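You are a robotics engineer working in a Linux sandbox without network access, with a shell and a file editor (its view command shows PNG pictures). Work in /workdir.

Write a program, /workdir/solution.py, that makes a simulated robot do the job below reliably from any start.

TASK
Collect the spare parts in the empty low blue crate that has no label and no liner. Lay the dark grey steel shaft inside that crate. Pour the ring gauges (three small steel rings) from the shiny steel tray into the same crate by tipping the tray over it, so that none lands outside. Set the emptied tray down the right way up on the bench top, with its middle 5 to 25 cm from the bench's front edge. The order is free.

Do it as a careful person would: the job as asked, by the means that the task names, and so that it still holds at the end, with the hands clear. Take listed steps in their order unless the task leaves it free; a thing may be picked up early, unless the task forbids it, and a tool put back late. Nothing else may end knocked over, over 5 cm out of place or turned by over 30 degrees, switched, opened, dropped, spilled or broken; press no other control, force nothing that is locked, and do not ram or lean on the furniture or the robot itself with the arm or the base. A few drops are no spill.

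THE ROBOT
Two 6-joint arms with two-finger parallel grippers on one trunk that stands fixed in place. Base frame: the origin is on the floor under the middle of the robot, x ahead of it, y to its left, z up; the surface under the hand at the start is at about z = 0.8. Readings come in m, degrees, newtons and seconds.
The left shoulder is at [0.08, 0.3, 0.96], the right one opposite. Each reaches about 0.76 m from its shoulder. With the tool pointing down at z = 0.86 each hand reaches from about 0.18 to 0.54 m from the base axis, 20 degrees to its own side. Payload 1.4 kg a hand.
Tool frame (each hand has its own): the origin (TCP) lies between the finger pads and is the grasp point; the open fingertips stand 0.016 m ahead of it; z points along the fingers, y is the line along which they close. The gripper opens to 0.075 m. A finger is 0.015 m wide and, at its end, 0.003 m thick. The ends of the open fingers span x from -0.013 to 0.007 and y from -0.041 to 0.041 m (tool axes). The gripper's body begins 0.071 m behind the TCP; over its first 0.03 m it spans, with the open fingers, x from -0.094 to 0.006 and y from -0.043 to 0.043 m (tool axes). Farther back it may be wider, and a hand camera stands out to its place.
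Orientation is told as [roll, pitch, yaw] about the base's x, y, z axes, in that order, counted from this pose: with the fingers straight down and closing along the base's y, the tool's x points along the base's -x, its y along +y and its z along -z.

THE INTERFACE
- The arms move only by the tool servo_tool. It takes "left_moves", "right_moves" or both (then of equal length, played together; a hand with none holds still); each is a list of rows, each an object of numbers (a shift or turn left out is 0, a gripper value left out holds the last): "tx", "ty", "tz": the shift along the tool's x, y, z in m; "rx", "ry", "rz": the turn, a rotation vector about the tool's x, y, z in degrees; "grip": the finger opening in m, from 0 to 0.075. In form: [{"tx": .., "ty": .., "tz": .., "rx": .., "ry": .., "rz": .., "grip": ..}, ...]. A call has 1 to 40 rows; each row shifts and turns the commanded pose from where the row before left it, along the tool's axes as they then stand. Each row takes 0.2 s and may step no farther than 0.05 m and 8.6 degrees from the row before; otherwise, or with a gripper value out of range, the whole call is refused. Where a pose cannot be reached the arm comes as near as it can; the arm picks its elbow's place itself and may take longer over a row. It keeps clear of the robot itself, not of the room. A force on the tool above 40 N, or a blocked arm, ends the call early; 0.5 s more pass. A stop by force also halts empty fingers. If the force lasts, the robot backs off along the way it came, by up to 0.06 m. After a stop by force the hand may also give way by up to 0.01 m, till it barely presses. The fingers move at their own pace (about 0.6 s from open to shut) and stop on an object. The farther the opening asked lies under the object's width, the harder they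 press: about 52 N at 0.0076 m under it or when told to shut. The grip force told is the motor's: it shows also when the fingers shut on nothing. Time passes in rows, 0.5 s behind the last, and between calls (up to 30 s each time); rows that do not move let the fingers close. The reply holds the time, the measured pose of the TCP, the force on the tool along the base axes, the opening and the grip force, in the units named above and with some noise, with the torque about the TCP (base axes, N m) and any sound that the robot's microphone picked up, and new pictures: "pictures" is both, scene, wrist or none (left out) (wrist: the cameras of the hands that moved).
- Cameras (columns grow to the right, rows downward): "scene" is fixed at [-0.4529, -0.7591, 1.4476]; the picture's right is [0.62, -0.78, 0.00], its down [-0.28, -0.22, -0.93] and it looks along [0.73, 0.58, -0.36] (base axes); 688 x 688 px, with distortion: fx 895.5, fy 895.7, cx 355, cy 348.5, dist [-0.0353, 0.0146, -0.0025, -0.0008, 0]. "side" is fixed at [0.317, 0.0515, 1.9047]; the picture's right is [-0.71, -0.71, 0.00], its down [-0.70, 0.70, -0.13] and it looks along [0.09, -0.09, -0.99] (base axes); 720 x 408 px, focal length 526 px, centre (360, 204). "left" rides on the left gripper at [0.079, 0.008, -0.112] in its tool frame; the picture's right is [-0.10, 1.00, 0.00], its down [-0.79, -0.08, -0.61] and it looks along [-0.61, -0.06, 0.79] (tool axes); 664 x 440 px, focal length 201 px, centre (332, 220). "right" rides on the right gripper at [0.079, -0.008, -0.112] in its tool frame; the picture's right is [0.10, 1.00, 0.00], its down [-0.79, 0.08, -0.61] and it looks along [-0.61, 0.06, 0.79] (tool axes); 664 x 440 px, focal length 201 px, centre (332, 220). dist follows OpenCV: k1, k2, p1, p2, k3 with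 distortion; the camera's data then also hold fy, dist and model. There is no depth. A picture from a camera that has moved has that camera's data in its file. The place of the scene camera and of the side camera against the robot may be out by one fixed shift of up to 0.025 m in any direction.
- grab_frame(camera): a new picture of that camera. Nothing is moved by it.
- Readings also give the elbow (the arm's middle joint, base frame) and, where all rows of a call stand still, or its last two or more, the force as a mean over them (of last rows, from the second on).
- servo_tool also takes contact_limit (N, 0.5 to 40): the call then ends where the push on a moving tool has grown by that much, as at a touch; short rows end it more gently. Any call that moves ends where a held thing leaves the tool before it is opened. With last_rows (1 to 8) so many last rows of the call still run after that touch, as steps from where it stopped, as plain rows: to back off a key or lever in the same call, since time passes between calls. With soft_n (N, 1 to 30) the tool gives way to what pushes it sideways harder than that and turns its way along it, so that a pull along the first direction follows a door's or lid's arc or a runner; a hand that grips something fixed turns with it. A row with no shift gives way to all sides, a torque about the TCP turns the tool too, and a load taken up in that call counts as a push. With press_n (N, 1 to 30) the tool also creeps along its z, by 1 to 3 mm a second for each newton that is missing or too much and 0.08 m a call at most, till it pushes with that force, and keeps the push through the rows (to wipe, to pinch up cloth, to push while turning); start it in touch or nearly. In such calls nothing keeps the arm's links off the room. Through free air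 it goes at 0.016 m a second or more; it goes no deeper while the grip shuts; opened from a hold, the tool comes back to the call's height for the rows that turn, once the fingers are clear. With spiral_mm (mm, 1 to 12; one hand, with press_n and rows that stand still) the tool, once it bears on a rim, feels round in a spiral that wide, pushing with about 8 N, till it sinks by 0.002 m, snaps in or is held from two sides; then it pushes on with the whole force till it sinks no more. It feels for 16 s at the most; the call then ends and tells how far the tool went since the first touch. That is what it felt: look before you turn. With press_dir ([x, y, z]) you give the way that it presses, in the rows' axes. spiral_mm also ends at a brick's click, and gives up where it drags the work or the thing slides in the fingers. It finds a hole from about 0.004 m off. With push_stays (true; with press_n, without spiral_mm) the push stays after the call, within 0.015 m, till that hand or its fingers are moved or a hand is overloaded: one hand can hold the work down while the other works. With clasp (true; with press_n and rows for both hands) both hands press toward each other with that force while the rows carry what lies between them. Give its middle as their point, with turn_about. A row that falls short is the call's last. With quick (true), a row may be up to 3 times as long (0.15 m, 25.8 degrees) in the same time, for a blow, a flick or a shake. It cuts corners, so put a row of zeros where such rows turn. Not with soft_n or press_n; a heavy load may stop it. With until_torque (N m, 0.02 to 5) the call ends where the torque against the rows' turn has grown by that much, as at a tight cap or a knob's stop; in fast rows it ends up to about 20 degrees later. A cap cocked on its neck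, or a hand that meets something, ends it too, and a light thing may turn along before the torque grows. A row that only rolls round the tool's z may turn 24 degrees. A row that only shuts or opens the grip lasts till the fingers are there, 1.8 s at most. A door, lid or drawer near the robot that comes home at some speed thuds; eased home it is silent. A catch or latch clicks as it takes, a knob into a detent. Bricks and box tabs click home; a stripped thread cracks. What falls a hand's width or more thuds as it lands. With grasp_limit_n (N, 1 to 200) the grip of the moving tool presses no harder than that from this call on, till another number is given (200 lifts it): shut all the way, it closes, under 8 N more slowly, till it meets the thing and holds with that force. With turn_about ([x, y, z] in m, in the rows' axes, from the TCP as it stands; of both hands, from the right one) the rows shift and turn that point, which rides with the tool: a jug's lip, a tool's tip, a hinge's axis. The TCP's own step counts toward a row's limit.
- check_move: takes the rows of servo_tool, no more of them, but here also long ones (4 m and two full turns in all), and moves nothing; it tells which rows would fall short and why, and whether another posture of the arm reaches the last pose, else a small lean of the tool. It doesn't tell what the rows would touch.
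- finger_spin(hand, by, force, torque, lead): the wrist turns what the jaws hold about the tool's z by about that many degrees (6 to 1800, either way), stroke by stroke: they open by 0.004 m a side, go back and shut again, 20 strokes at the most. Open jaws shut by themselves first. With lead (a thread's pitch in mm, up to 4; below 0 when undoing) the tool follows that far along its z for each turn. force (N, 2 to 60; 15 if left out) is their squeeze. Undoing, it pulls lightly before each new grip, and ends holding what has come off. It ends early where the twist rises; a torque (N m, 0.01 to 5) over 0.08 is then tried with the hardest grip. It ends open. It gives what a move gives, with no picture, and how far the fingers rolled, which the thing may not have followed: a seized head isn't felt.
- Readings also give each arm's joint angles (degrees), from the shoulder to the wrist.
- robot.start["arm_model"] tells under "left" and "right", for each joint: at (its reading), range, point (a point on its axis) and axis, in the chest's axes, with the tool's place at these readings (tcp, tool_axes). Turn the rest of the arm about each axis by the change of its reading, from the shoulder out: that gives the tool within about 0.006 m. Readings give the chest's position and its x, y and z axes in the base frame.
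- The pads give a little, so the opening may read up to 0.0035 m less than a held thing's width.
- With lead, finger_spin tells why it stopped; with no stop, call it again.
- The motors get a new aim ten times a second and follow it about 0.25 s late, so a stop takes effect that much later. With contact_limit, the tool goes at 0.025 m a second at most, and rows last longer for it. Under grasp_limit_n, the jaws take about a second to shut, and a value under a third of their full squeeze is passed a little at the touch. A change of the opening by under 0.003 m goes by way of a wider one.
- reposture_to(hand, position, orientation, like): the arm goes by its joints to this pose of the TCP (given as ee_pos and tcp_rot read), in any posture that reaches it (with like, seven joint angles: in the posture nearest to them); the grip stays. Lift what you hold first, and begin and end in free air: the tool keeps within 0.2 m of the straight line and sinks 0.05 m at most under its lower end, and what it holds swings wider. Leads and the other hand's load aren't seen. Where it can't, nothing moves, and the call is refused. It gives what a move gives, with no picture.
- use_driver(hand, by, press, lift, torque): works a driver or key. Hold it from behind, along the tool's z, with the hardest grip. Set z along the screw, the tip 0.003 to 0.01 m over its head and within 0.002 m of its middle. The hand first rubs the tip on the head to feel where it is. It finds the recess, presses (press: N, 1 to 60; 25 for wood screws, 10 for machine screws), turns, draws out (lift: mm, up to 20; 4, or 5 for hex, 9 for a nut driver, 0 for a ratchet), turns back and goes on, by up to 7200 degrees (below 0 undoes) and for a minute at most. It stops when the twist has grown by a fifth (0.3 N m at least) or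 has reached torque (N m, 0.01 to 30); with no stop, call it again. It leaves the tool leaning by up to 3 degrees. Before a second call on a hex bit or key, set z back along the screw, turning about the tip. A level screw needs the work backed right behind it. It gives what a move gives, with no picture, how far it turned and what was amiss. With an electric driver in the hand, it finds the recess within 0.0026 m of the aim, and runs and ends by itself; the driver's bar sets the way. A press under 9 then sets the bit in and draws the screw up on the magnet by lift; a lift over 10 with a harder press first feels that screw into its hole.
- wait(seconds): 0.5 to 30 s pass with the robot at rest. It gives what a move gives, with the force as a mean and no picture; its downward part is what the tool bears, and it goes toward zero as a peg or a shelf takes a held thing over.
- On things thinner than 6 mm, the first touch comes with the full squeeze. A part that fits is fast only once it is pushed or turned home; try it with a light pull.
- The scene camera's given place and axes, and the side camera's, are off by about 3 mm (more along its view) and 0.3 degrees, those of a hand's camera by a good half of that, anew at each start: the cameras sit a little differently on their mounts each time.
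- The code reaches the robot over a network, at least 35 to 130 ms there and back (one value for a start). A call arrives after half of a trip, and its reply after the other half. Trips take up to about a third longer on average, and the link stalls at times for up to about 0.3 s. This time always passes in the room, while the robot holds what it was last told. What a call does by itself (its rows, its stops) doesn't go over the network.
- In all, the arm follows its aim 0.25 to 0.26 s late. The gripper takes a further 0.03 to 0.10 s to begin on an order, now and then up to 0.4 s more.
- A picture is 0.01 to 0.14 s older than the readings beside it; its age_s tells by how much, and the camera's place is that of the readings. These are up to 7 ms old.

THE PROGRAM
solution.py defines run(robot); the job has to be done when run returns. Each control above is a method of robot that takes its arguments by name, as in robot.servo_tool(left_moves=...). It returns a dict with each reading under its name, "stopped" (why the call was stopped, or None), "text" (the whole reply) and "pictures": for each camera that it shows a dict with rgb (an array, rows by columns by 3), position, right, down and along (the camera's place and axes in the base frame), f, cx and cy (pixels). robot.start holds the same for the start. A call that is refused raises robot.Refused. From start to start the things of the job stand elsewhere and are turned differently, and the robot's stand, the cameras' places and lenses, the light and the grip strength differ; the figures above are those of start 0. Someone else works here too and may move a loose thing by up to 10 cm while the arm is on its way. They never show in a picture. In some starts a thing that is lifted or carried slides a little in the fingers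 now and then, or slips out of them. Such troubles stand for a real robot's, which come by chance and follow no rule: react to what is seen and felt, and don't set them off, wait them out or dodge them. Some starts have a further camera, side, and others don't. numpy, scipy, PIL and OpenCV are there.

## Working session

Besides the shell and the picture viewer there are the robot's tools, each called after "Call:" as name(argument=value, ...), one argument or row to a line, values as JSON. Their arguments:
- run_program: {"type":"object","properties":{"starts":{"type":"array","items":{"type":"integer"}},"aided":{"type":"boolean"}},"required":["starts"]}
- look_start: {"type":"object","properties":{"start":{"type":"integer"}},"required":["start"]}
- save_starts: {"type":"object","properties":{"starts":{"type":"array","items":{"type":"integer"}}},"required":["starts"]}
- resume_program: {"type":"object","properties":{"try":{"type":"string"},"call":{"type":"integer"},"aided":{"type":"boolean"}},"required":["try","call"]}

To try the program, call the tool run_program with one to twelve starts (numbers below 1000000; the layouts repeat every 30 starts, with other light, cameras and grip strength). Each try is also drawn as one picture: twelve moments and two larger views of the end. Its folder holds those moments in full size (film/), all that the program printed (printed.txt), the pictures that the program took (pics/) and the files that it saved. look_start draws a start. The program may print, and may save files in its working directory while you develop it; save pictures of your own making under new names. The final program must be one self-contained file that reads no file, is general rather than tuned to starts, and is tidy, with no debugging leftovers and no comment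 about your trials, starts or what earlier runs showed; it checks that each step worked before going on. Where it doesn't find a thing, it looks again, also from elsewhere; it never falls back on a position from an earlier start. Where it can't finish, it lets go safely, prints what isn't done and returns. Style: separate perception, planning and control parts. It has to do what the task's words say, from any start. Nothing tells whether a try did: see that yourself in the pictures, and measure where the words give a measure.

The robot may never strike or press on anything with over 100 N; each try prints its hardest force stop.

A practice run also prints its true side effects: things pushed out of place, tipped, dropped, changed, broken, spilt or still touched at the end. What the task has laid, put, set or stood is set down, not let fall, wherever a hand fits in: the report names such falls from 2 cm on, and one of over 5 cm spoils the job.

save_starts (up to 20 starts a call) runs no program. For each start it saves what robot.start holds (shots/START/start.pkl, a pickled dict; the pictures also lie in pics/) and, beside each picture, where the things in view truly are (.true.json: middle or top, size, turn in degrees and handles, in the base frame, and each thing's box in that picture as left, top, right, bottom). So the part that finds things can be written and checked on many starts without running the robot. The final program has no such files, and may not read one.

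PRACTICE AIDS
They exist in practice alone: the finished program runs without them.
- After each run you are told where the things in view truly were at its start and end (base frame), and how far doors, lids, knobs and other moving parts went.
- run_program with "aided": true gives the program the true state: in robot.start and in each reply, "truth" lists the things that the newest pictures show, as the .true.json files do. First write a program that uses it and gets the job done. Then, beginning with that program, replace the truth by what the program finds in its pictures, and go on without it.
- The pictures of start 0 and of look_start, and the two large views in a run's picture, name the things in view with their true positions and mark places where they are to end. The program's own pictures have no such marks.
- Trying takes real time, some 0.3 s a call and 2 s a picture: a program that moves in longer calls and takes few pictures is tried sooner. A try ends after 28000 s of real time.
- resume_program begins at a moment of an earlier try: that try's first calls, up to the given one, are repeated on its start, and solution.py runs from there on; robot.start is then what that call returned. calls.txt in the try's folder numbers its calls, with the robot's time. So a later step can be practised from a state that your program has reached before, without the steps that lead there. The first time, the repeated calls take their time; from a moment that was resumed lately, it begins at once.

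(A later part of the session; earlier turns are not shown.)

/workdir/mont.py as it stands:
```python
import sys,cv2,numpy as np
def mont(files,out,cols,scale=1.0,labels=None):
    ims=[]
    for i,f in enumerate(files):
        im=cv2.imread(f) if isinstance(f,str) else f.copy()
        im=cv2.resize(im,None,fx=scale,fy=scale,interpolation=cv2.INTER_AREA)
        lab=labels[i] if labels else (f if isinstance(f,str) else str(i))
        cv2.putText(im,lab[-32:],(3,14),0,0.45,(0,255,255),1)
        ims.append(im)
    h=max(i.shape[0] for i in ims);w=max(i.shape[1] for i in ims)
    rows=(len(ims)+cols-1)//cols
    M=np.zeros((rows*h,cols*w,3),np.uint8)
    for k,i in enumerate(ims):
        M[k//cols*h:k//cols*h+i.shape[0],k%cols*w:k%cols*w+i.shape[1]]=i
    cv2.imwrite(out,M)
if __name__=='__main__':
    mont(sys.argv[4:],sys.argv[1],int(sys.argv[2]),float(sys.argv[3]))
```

```bash
cd /workdir; cat src/d_ctl.py src/e_job.py
```

```text
# ======================================================================================
# Control
# ======================================================================================

ATTEMPTS = 4
MOST_ROWS = 40
FEELING_STEP = 0.007


class Hand:
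    """Moves one hand through true poses, making up for its bias and for the give of its joints."""

    def __init__(self, robot, side):
        self.robot, self.side, self.reply = robot, side, robot.start
        self.bias = np.zeros(6)
        self.aim = tool_pose(self.reply, side)         # the pose that the robot was last told
        self.give = np.zeros(6)                        # joint angles reached, less those told
        self.trail = []                                # the poses passed since a thing was taken

    @property
    def pose(self):
        roll = tool_roll(self.side, self.reply[self.side + "_joint angles"])
        return tool_pose(self.reply, self.side) @ bias_pose(self.bias, roll)

    @property
    def opening(self):
        return self.reply[self.side + "_opening"]

    @property
    def holding(self):
        return bool(self.trail) and self.opening > 0.001

    def _joints(self, pose):
        return arm_joints(self.side, pose.p, pose.R)[0]

    def _aim_for(self, pose):
        """What to tell the robot so that the hand truly comes to the pose."""
        joints = biased_joints(self.side, self.bias, pose.p, pose.R)[0] - self.give
        joints = np.clip(joints, JOINT_LIMITS[:, 0] + 1, JOINT_LIMITS[:, 1] - 1)
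        joints[2] = max(joints[2], ELBOW_OFFSET + 12)
        return arm_pose(self.side, joints)

    def _rows(self, path, step, angle):
        """Rows that lead through the poses, each within the step and the angle."""
        rows = []
        for pose in path:
            start, self.aim = self.aim, self._aim_for(pose)
            whole = start.inverse() @ self.aim
            count = int(np.ceil(max(np.linalg.norm(whole.p) / step, np.linalg.norm(turn_vector(whole.R)) / angle, 1)))
            for k in range(count):
                move = start.blend(self.aim, k / count).inverse() @ start.blend(self.aim, (k + 1) / count)
                values = map(float, [*move.p, *turn_vector(move.R)])
                rows.append(dict(zip(("tx", "ty", "tz", "rx", "ry", "rz"), values)))
        return rows

    def _send(self, rows, **options):
        for begin in range(0, len(rows), MOST_ROWS):
            try:
                self.reply = self.robot.servo_tool(**{self.side + "_moves": rows[begin:begin + MOST_ROWS]}, **options)
            except self.robot.Refused as refusal:
                raise Setback(f"a move was refused: {refusal}") from refusal
            trouble = self.reply["stopped"] or first(t for t in ("out of reach", "leant on") if t in self.reply["text"])
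            if trouble:
                raise Setback(f"a move of the {self.side} hand ended badly ({trouble})")
            if self.trail and not self.holding:
                raise Setback(f"the {self.side} hand has lost what it held")

    def _arrive(self, pose):
        """Check that a move through free air has come to its pose, and note the joints' give there."""
        if np.linalg.norm(self.pose.p - pose.p) > (0.06 if self.trail else 0.028):
            raise Setback(f"something holds up the {self.side} hand")
        self.give = self._joints(tool_pose(self.reply, self.side)) - self._joints(self.aim)

    def move(self, path, step=0.04, angle=8.0, opening=None):
        rows = self._rows(path, step, angle)
        if opening is not None:
            rows[0]["grip"] = opening
        self._send(rows)
        self._arrive(path[-1])

    def settle(self, pose, within=0.004):
        for _ in range(3):
            if np.linalg.norm(self.pose.p - pose.p) < within:
                break
            self.move([pose], 0.015, 4.0)

    def carry(self, path, step=0.02, angle=4.0):
        """Go through the poses one by one, so that the give follows the changing load."""
        for pose in path:
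            self.move([pose], step, angle)
            self.trail.append(pose)

    def there_and_back(self, out, back):
        """Go out slowly, rest a second and come back, all in one call.

        With a load held far out, the joints give so much that a call ending there counts as blocked.
        """
        self._send(self._rows(out, 0.04, 4.5) + [{}] * 5 + self._rows(back, 0.045, 8.0))
        self._arrive(back[-1])

    def touch_down(self, place, depth):
        """Aim under the place by the depth, and lower still until the fingers or the held thing bear."""
        self._send(self._rows([place.shifted(-depth * Z)], 0.007, 4.0))
        for further in FEELING_STEP * np.arange(1, 5):
            height = self.pose.p[2]
            self._send(self._rows([place.shifted(-(depth + further) * Z)], 0.004, 4.0))
            if height - self.pose.p[2] < 0.4 * FEELING_STEP:
                break
        else:
            raise Setback(f"the {self.side} hand meets no surface")
        if self.pose.p[2] > place.p[2] + 0.025:
            raise Setback(f"the {self.side} hand comes to rest too high")

    def take(self, thinnest, thickest, name):
        """Shut the fingers, and check by their opening that they hold the named thing."""
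        self._send([{"grip": 0.0}, {}, {}])
        if not thinnest < self.opening < thickest:
            raise Setback(f"the fingers missed the {name}")
        self.trail = [self.pose]

    def set_down(self, place, opening):
        """Lower the held thing until the surface bears it, and let go."""
        self.give = np.zeros(6)
        self.touch_down(place, 0.003)
        self.release(opening)

    def release(self, opening):
        self.trail = []
        self._send([{"grip": opening}, {}, {}])

    def look(self, spread):
        self._send([{}], pictures="wrist")
        return View(self.reply, self.side, self.bias, spread)

    def steady(self):
        """After a stop it is unknown what pose the robot aims at: tell it outright to stay where it is."""
        self.reply = self.robot.wait(seconds=0.5)
        if not self.holding:
            self.trail, self.give = [], np.zeros(6)
        self.aim = self._aim_for(self.pose)
        angles = Rotation.from_matrix(self.aim.R @ DOWN.T).as_euler("xyz", degrees=True)
        for _ in range(2):
            with suppress(self.robot.Refused):
                self.reply = self.robot.reposture_to(hand=self.side, position=self.aim.p.tolist(),
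                                                     orientation=angles.tolist(),
                                                     like=self.reply[self.side + "_joint angles"])
                if not self.reply["stopped"]:
                    return
        self.aim = tool_pose(self.reply, self.side)

    def _insist(self, action, *arguments):
        try:
            action(*arguments)
        except Setback:
            self.steady()

    def recover(self):
        """After a setback: take what is still held back the way it came, and let go of it there."""
        self.steady()
        for pose in self.trail[:0:-1]:
            if self.holding:
                self._insist(self.move, [pose], 0.02, 4.0)
        if self.holding:
            self._insist(self.set_down, self.trail[0], SHAFT_OPENING)
        if self.holding or 0.001 < self.opening < 0.025:
            self._insist(self.release, SHAFT_OPENING)


class Job:
    """The job's steps. Each starts from a fresh survey and raises Setback where a check fails."""

    def __init__(self, robot):
        self.hands = {side: Hand(robot, side) for side in SIDES}
        self.scene = None
        self.shaft_laid = self.tray_tipped = self.tray_stood = False      # by a hand, not by a fall

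    # ---- looking and getting about

    def planner(self, hand):
        return Planner(hand.side, hand.bias, self.scene)

    def other(self, hand):
        return next(other for other in self.hands.values() if other is not hand)

    def hand_for(self, thing, name):
        """The hand on the thing's side; the other one makes room for it."""
        hand = self.hands[side_of(required(thing, f"the {name} is not found"))]
        self.make_room_for(hand)
        return hand

    def travel(self, hand, goal, opening):
        """Take an empty hand to the goal, clear of what is known to stand on the bench."""
        hand.move(self.planner(hand).route(hand.pose, goal, hand_points(opening), 0.04), opening=opening)

    def withdraw(self, hand):
        """Raise an empty hand from among the things on the bench."""
        if hand.pose.p[2] < BENCH_Z + 0.13:
            goal = Pose(np.r_[hand.pose.p[:2], BENCH_Z + 0.14], hand.pose.R)
            hand.move([self.planner(hand).eased(goal, hand_points(hand.opening), 0.01)], 0.02)

    def look(self, hand, find):
        """What find makes of a new view from the hand, whose bias is corrected on the way."""
        view = hand.look(OLD_BIAS)
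        correct_by_crate(view, self.scene.crate)
        finding = find(view)
        hand.bias = view.bias
        return finding

    def survey(self):
        """Look over the bench afresh, from further viewpoints as long as something is not found."""
        scene = Scene()
        for viewpoint in VIEWPOINTS:
            for hand in sorted(self.hands.values(), key=lambda hand: SIDES[hand.side] * hand.pose.p[1]):
                self.withdraw(hand)
                self.travel(hand, self.planner(hand).survey_pose(viewpoint), 0.0)
            views = {side: hand.look(NEW_BIAS) for side, hand in self.hands.items()}
            scene.add(**views)
            for side, hand in self.hands.items():
                hand.bias = views[side].bias
            self.scene = scene if scene.crate else self.scene
            if scene.tray and scene.shaft and (scene.rings == RING_COUNT or not self.tray_tipped):
                return
        required(scene.crate, "the empty blue crate is not found")

    def make_room_for(self, busy):
        free = self.other(busy)
        self.travel(free, self.planner(free).waiting_pose(), 0.0)

    def crate_has_moved(self, busy, load):
        """Have the free hand check the crate's place, and keep the new one if it has changed.

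        load holds points, in the tool's frame, on what the busy hand carries.
        """
        view = self.other(busy).look(FRESH_BIAS)
        for points in (hand_points(busy.opening), load):
            view.ignore(busy.pose.to_world(points))
        crate = required(refind_crate(view, self.scene.crate), "the crate is out of sight")
        if crate.near(self.scene.crate, 0.015, 4):
            return False
        self.scene.crate = crate
        self.make_room_for(busy)
        return True

    # ---- the shaft

    def take_shaft(self, hand):
        """Grip the shaft at its middle and lift it; returns its pose in the tool."""
        shaft = self.scene.shaft
        for _ in range(ATTEMPTS):
            planner = self.planner(hand)
            grasp = required(planner.shaft_grasp(shaft), "the shaft is out of reach")
            held = grasp.inverse() @ shaft
            hover = planner.eased(grasp.shifted(-0.07 * grasp.R[:, 2]), hand_points(SHAFT_OPENING), 0.01)
            self.travel(hand, hover, SHAFT_OPENING)
            before, seen = shaft, self.look(hand, partial(self.scene.shaft_in, expected=shaft))
            shaft = required(seen, "the shaft has gone").facing_like(before)
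            if shaft.near(before, 0.02, 8):
                break
        else:
            raise Setback("the shaft does not stay in place")
        grasp = shaft @ held.inverse()
        near = grasp.shifted(-0.025 * grasp.R[:, 2])
        hand.move([near], 0.015)
        hand.settle(near)
        hand.touch_down(grasp, 0.0)
        hand.take(0.005, 0.013, "shaft")
        hand.carry([near, planner.eased(hover.shifted(0.025 * Z), loaded_points(held, SHAFT_POINTS), 0.025)])
        return held

    def lay_shaft(self):
        hand = self.hand_for(self.scene.shaft, "shaft")
        self.shaft_laid = False
        held = self.take_shaft(hand)
        points = loaded_points(held, SHAFT_POINTS)
        for _ in range(ATTEMPTS):
            planner = self.planner(hand)
            place = required(planner.shaft_place(held, hand.pose), "the crate is out of reach")
            above = planner.eased(place.shifted(0.085 * Z), points, 0.025)
            hand.carry(planner.route(hand.pose, above, points, 0.03), 0.025, 6)
            if not self.crate_has_moved(hand, held.to_world(SHAFT_POINTS)):
                break
        else:
            raise Setback("the crate does not stay in place")
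        near = place.shifted(0.02 * Z)
        hand.carry([near], 0.015)
        hand.settle(near)
        hand.touch_down(place, 0.004)
        hand.release(0.03)
        self.shaft_laid = True
        hand.move([near, above], 0.02)

    # ---- the tray

    def take_tray(self, hand):
        """Grip the tray by a long wall and lift it; returns its pose in the tool."""
        tray = self.scene.tray
        for _ in range(ATTEMPTS):
            planner = self.planner(hand)
            before, grasp = required(planner.tray_grasp(tray), "the tray is out of reach")
            held = grasp.inverse() @ before
            self.travel(hand, planner.tray_hover(before, grasp), WALL_OPENING)
            seen = self.look(hand, partial(find_tray, edge=self.scene.edge, expected=before))
            tray = required(seen, "the tray has gone").facing_like(before)
            if tray.near(before, 0.012, 5):
                break
        else:
            raise Setback("the tray does not stay in place")
        grasp = tray @ held.inverse()
        hand.move([grasp.shifted(0.02 * Z)], 0.015)
        hand.move([grasp], 0.008)
        hand.settle(grasp, 0.003)
        hand.take(0.001, 0.007, "tray")
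        self.tray_stood = False
        lift = self.planner(hand).lifting_path(tray, held)
        hand.carry([lift[0].shifted(0.012 * Z)], 0.008)
        hand.carry(lift[1:], 0.012, 3)
        return held

    def tray_hold(self, hand, grasped, most_turn):
        """The tray's pose in the tool as the hand's camera shows it now."""
        angle = turn_in_hand(hand.look(OLD_BIAS), grasped)
        if abs(angle) > most_turn:
            raise Setback("the tray has turned in the fingers")
        return Pose(np.zeros(3), turn(Y, angle)) @ grasped

    def tip_tray(self, hand, grasped):
        """Tip the held tray over the crate until it is well past upright, and back."""
        held = self.tray_hold(hand, grasped, 12)
        for _ in range(ATTEMPTS):
            planner = self.planner(hand)
            rising, pouring = planner.tipping_path(held)
            hand.carry(planner.route(hand.pose, rising[0], loaded_points(held, TRAY_POINTS), 0.03, TRAY_SAG))
            before, held = held, self.tray_hold(hand, grasped, 12)
            if not self.crate_has_moved(hand, held.to_world(TRAY_POINTS)) and held.near(before, 0.02, 4):
                break
        else:
            raise Setback("the crate or the tray does not stay in place")
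        hand.carry(rising[1:])
        pouring = [pose.shifted(0.015 * Z) for pose in pouring]        # the arm sinks as the tool comes level
        self.tray_tipped = True
        hand.there_and_back(pouring, pouring[-3::-2] + rising[:0:-1])
        hand.carry(rising[:1])

    def set_tray_down(self, hand, grasped):
        planner, held = self.planner(hand), self.tray_hold(hand, grasped, 30)
        for _ in range(ATTEMPTS):
            place = required(planner.tray_place(held), "there is no room for the tray")
            lowering = planner.lifting_path(place @ held, held)[::-1]
            route = planner.route(hand.pose, lowering[0], loaded_points(held, TRAY_POINTS), 0.03, TRAY_SAG)
            hand.carry(route, 0.03, 6)
            before, held = held, self.tray_hold(hand, grasped, 30)
            if held.near(before, 0.02, 4):
                break
        hand.carry(lowering[1:], 0.015)
        hand.set_down(place, WALL_OPENING)
        self.tray_stood = True
        hand.move([place.shifted(0.02 * Z), planner.tray_hover(place @ held, place)], 0.02)

    def pour_rings(self):
        hand = self.hand_for(self.scene.tray, "tray")
        grasped = self.take_tray(hand)
        self.tip_tray(hand, grasped)
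        self.set_tray_down(hand, grasped)

    def stand_tray(self):
        hand = self.hand_for(self.scene.tray, "tray")
        self.set_tray_down(hand, self.take_tray(hand))

    # ---- the whole

    def open_points(self):
        """What the last survey shows as not done, each with the step that does it, if there is one."""
        scene, points = self.scene, {}
        inside = scene.shaft and scene.in_crate(scene.shaft.to_world(SHAFT_POINTS), 0.02).all()
        if not (inside and self.shaft_laid):
            points["the shaft is not laid in the crate"] = self.lay_shaft
        if scene.tray_loaded or not self.tray_tipped:
            points["the rings are not all poured from the tray"] = self.pour_rings
        elif scene.rings < RING_COUNT:
            points[f"only {scene.rings} of the {RING_COUNT} poured rings can be made out in the crate"] = None
        if not (scene.tray and self.tray_stood and 0.065 < scene.edge.depth(scene.tray.p) < 0.235):
            points["the tray is not set down by the bench's front edge"] = self.stand_tray
        return points

    def work(self):
        """Survey and take the next open step, until none is left; returns what is not done."""
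        attempts, undone = Counter(), ["the things of the job are not found"]
        while attempts[self.survey] < ATTEMPTS:
            step = self.survey
            try:
                step()
                undone = self.open_points()
                step = first(step for step in undone.values() if attempts[step] < ATTEMPTS)
                if step is None:
                    break
                step()
            except Setback as setback:
                print(f"Setback: {setback}.")
                for hand in self.hands.values():
                    hand.recover()
            attempts[step] += 1
        return list(undone)


def run(robot):
    undone = Job(robot).work()
    print("Not done: " + "; ".join(undone) + "." if undone else "The job is done.")
```

```bash
cd /workdir; cat dev/trace.py dev/ed.py dev/pv.py dev/s42.py; ls runs | tr '\n' ' '
```

```text
import pickle, functools
LOG=[]
np.set_printoptions(precision=3,suppress=True,linewidth=170)
def TRACE(h):
    L=h.reply;n=h.side;p=tool_pose(L,n)
    extra=[l for l in L['text'].split('\n') if not l.startswith(('left_','right_','chest','time_s','left joints','right joints')) and 'picture' not in l[:12]]
    open('trace.txt','a').write(f"t={L['time_s']:.1f} {n[0]} p={h.pose.p.round(3)} z={h.pose.R[:,2].round(2)} lag={((p.p-h.aim.p)*1e3).round().astype(int)} F={L[n+'_ft_force']} op={L[n+'_opening']} q={[round(a) for i,a in enumerate(L[n+'_joint angles']) if i!=2]} {L['stopped'] or ''} {' | '.join(extra)[:200]}\n")
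    if L.get('pictures'): LOG.append((n,h.bias.copy(),L,STACK[-1],dict(STATE))); pickle.dump(LOG,open('log.pkl','wb'))
def NOTE(*a): open('trace.txt','a').write('# '+' '.join(map(str,a))+'\n')
STACK=['']; STATE={}
def SHOW(o):
    if isinstance(o,Pose): return f"{o.p.round(3)}/{o.yaw:.1f}"
    if isinstance(o,tuple): return '('+','.join(map(SHOW,o))+')'
    return str(o)
_send0=Hand._send
class _Spy:
    def __init__(s,robot,hand): s.r,s.h=robot,hand; s.start=robot.start; s.Refused=robot.Refused
    def wait(s,**k):
        s.h.reply=s.r.wait(**k); TRACE(s.h); return s.h.reply
    def reposture_to(s,**k):
        NOTE('reposture'); s.h.reply=s.r.reposture_to(**k); TRACE(s.h); return s.h.reply
    def servo_tool(s,**k):
        s.h.reply=s.r.servo_tool(**k); TRACE(s.h); return s.h.reply
_init0=Hand.__init__
def _init(self,robot,side): _init0(self,robot,side); self.robot=_Spy(robot,self)
Hand.__init__=_init
def _wrap(owner,name,after=None,push=False):
    f=owner[name] if isinstance(owner,dict) else getattr(owner,name)
    @functools.wraps(f)
    def g(*a,**k):
        if push: NOTE('>>',name); STACK.append(name)
        try: r=f(*a,**k)
        except Setback as e:
            if push: NOTE('SETBACK in',name,e)
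            raise
        finally:
            if push: STACK.pop()
        if after: after(r,*a,*k.values())
        return r
    owner.__setitem__(name,g) if isinstance(owner,dict) else setattr(owner,name,g)
for _n in ('survey','take_shaft','lay_shaft','tip_tray','set_tray_down'): _wrap(Job,_n,push=True)
_wrap(Job,'take_tray',lambda r,*a:STATE.update(held=(r.p,r.R)),push=True)
_wrap(Hand,'recover',push=True)
_wrap(Scene,'add',lambda r,s,*a:(NOTE('scene crate',SHOW(s.crate),'tray',SHOW(s.tray),'shaft',SHOW(s.shaft),'rings',s.rings,s.tray_loaded,'bias',[v.bias[:3].round(1) for v in s.views[-2:]]),s.crate and STATE.update(crate=(s.crate.p,s.crate.R))))
_wrap(Scene,'shaft_in',lambda r,*a:len(a)>2 and NOTE('shaft',SHOW(r)))
_wrap(globals(),'find_tray',lambda r,*a:len(a)>2 and NOTE('tray',SHOW(r)))
_wrap(globals(),'refind_crate',lambda r,*a:NOTE('crate',SHOW(r)))
_wrap(globals(),'correct_by_crate',lambda r,v,c:NOTE('crate confirmed' if v.spread is FRESH_BIAS else 'crate NOT confirmed',v.bias[:3].round(1),(v.bias[3:]*1e3).round()))
for _n in ('shaft_grasp','shaft_place','tray_grasp'): _wrap(Planner,_n,lambda r,*a,_n=_n:NOTE(_n,SHOW(r)))
_wrap(Planner,'tray_place',lambda r,s,h:NOTE('tray_place',SHOW(r),r and SHOW(r@h)))
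_wrap(globals(),'turn_in_hand',lambda r,*a:NOTE('turn_in_hand',r))
_wrap(Hand,'_arrive',lambda r,h,p:np.linalg.norm(h.pose.p-p.p)>.015 and NOTE('miss','loaded' if h.trail else 'empty',round(1e3*np.linalg.norm(h.pose.p-p.p))))
def edit(f,pairs):
    f='/workdir/'+f; s=open(f).read()
    for a,b in pairs:
        if isinstance(a,tuple): i=s.index(a[0]); a=s[i:s.index(a[1],i)]
        assert s.count(a)==1,(s.count(a),a); s=s.replace(a,b)
    open(f,'w').write(s)
import sys,pickle,glob,time,json
sys.path.insert(0,'/workdir')
from mont import mont
import os
for f in sorted(glob.glob('/workdir/src/[a-e]_*.py')): exec(compile(open(f).read(),f,'exec'))
np.set_printoptions(precision=3,suppress=True,linewidth=170)
def tr(r,name):
    T=r['truth']; T=T['things'] if isinstance(T,dict) else T
    t=[t for t in T if name in t['name'] and 'centre' in t]
    return t[0] if t else None
def tpose(t): return Pose.flat(*t['centre'][:2],BENCH_Z,t['yaw'])
def overlay(view,items,s=1.0,mask=True):
    im=np.ascontiguousarray(view.rgb[...,::-1]).copy()
    if mask: im[view.maps['free']<.5]=im[view.maps['free']<.5]//2+np.uint8([60,0,60])
    im=cv2.resize(im,None,fx=s,fy=s,interpolation=cv2.INTER_CUBIC)
    for it in items:
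        if callable(it[0]):
            model,pose=it; P=np.vstack([pose.to_world(e.points) for e in model(pose.to_local(view.camera().p))]); col=(0,0,255)
        else: P,col=it
        for u in (view.project(P)+.5)*s-.5:
            if abs(u).max()<5000: cv2.circle(im,tuple((u*8).astype(int)),8,col,-1,cv2.LINE_AA,3)
    return im
def TRACE(h): pass
def NOTE(*a): print("   #",*a)
from pv import *
from multiprocessing import Pool
cv2.setNumThreads(1)
def cands(view,edge,expected=None):
    middle = 0.25 * SIDES[view.side]
    plan = Plan((0.1, middle - 0.6), (0.85, middle + 0.6), 0.006)
    z = BENCH_Z + TRAY_HEIGHT
    free = plan.draw(view, "free", z)
    bright = (plan.draw(view, "white", z) - 0.45) * free
    steel = (1 - 2 * np.maximum(plan.draw(view, "green", z), plan.draw(view, "blue", z))) * free
    def score_at(yaw):
        inside, rim, around = (plan.stencil(TRAY_RIM + grow, yaw, 0.2) for grow in (-0.022, 0.002, 0.04))
        return (2 * mean_under(bright, rim - inside) + 0.5 * mean_under(steel, inside)
                - mean_under(np.maximum(bright, 0), around - rim) - 0.3 * mean_under(steel, around - rim)
                - (edge.depth(plan.xy) < 0))
    known = [] if expected is None else [expected]
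    slides = [Pose.flat(slide, 0, 0, 0) for slide in np.linspace(-0.1, 0.1, 15)]
    for guess in best_guesses(plan, score_at, range(-90, 90, 4), 1):
        level = best_fit(fit_thing([view], tray_edges, start @ slide, LOOSE, NARROW_SEARCH) for start in (guess, *known) for slide in slides)
        prop = best_fit(fit_thing([view], tray_edges, level.pose @ Pose(slide*X, turn([roll,pitch,0])), PROPPED, NARROW_SEARCH)
             for slide in (-0.03,0,0.03) for pitch,roll in ((5,0),(-5,0),(0,12),(0,-12)))
        return level,prop
def S(f):
    e=Rotation.from_matrix(f.pose.R).as_euler('ZYX',degrees=True)
    return f"{f.pose.p.round(3)} {e.round(1)} {f.agreeing}/{f.seen}={f.share:.2f}"
def one(run):
    L=pickle.load(open(run+'/log.pkl','rb')); out=[]; sc=None; prev=None
    for i,it in enumerate(L):
        n,b,r,st=it[:4]
        if n!='right': continue
        if st=='survey' and L[i-1][0]=='left':
            V=[View(x[2],x[0],np.zeros(6),NEW_BIAS) for x in (L[i-1],it)]
            c=find_crate(V)
            if c is None: out.append(f"{run[14:]} {i} NOCRATE"); continue
            edge=find_bench_edge(V); sc=(c,edge); l,p=cands(V[1],edge); prev=p.pose if p.share>l.share+.08 else l.pose; bias=V[1].bias
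            out.append(f"{run[14:]} {i} survey crate {c.p[:2].round(3)} {c.yaw:.1f} | L {S(l)} | P {S(p)} d={p.share-l.share:.2f}")
        elif st=='take_tray' and sc:
            v=View(r,n,bias,OLD_BIAS); correct_by_crate(v,sc[0]); l,p=cands(v,sc[1],Pose.flat(*prev.p[:2],.8,prev.yaw))
            out.append(f"{run[14:]} {i} close {'F' if v.spread is FRESH_BIAS else 'o'} | L {S(l)} | P {S(p)} d={p.share-l.share:.2f}")
    return out
if __name__=='__main__':
    runs=[d for a in sys.argv[1:] for d in sorted(glob.glob('/workdir/runs/'+a)) if os.path.exists(d+'/log.pkl')]
    for o in Pool(os.cpu_count()).imap(one,runs): print('\n'.join(o),flush=True)
002_start0 003_start1 004_start1 005_start0 005_start4 005_start7 006_start32 006_start33 006_start36 006_start39 006_start44 006_start48 007_start60 007_start62 007_start66 007_start69 007_start71 007_start74 007_start77 007_start78 008_start60 008_start62 008_start74 009_start100 009_start101 009_start90 009_start91 009_start92 009_start93 009_start94 009_start95 009_start96 009_start97 009_start98 009_start99 010_start101 011_start101 012_start92 013_start121 013_start122 013_start126 013_start131 013_start134 013_start138 014_start121 015_start120 015_start123 015_start126 015_start132 015_start133 015_start134 015_start135 015_start138 016_start124 016_start125 016_start127 016_start128 016_start129 017_start150 017_start153 017_start155 017_start159 017_start163 017_start164 017_start167 017_start168 018_start151 018_start152 018_start154 018_start156 018_start157 018_start158 019_start160 019_start161 019_start162 019_start165 019_start166 020_start121 021_start121 022_start20 022_start21 022_start22 022_start23 022_start24 022_start25 022_start26 022_start27 022_start28 022_start29 023_start170 023_start171 023_start172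 023_start173 023_start174 023_start175 023_start176 023_start177 023_start178 023_start179 023_start180 023_start29 024_start170 
```

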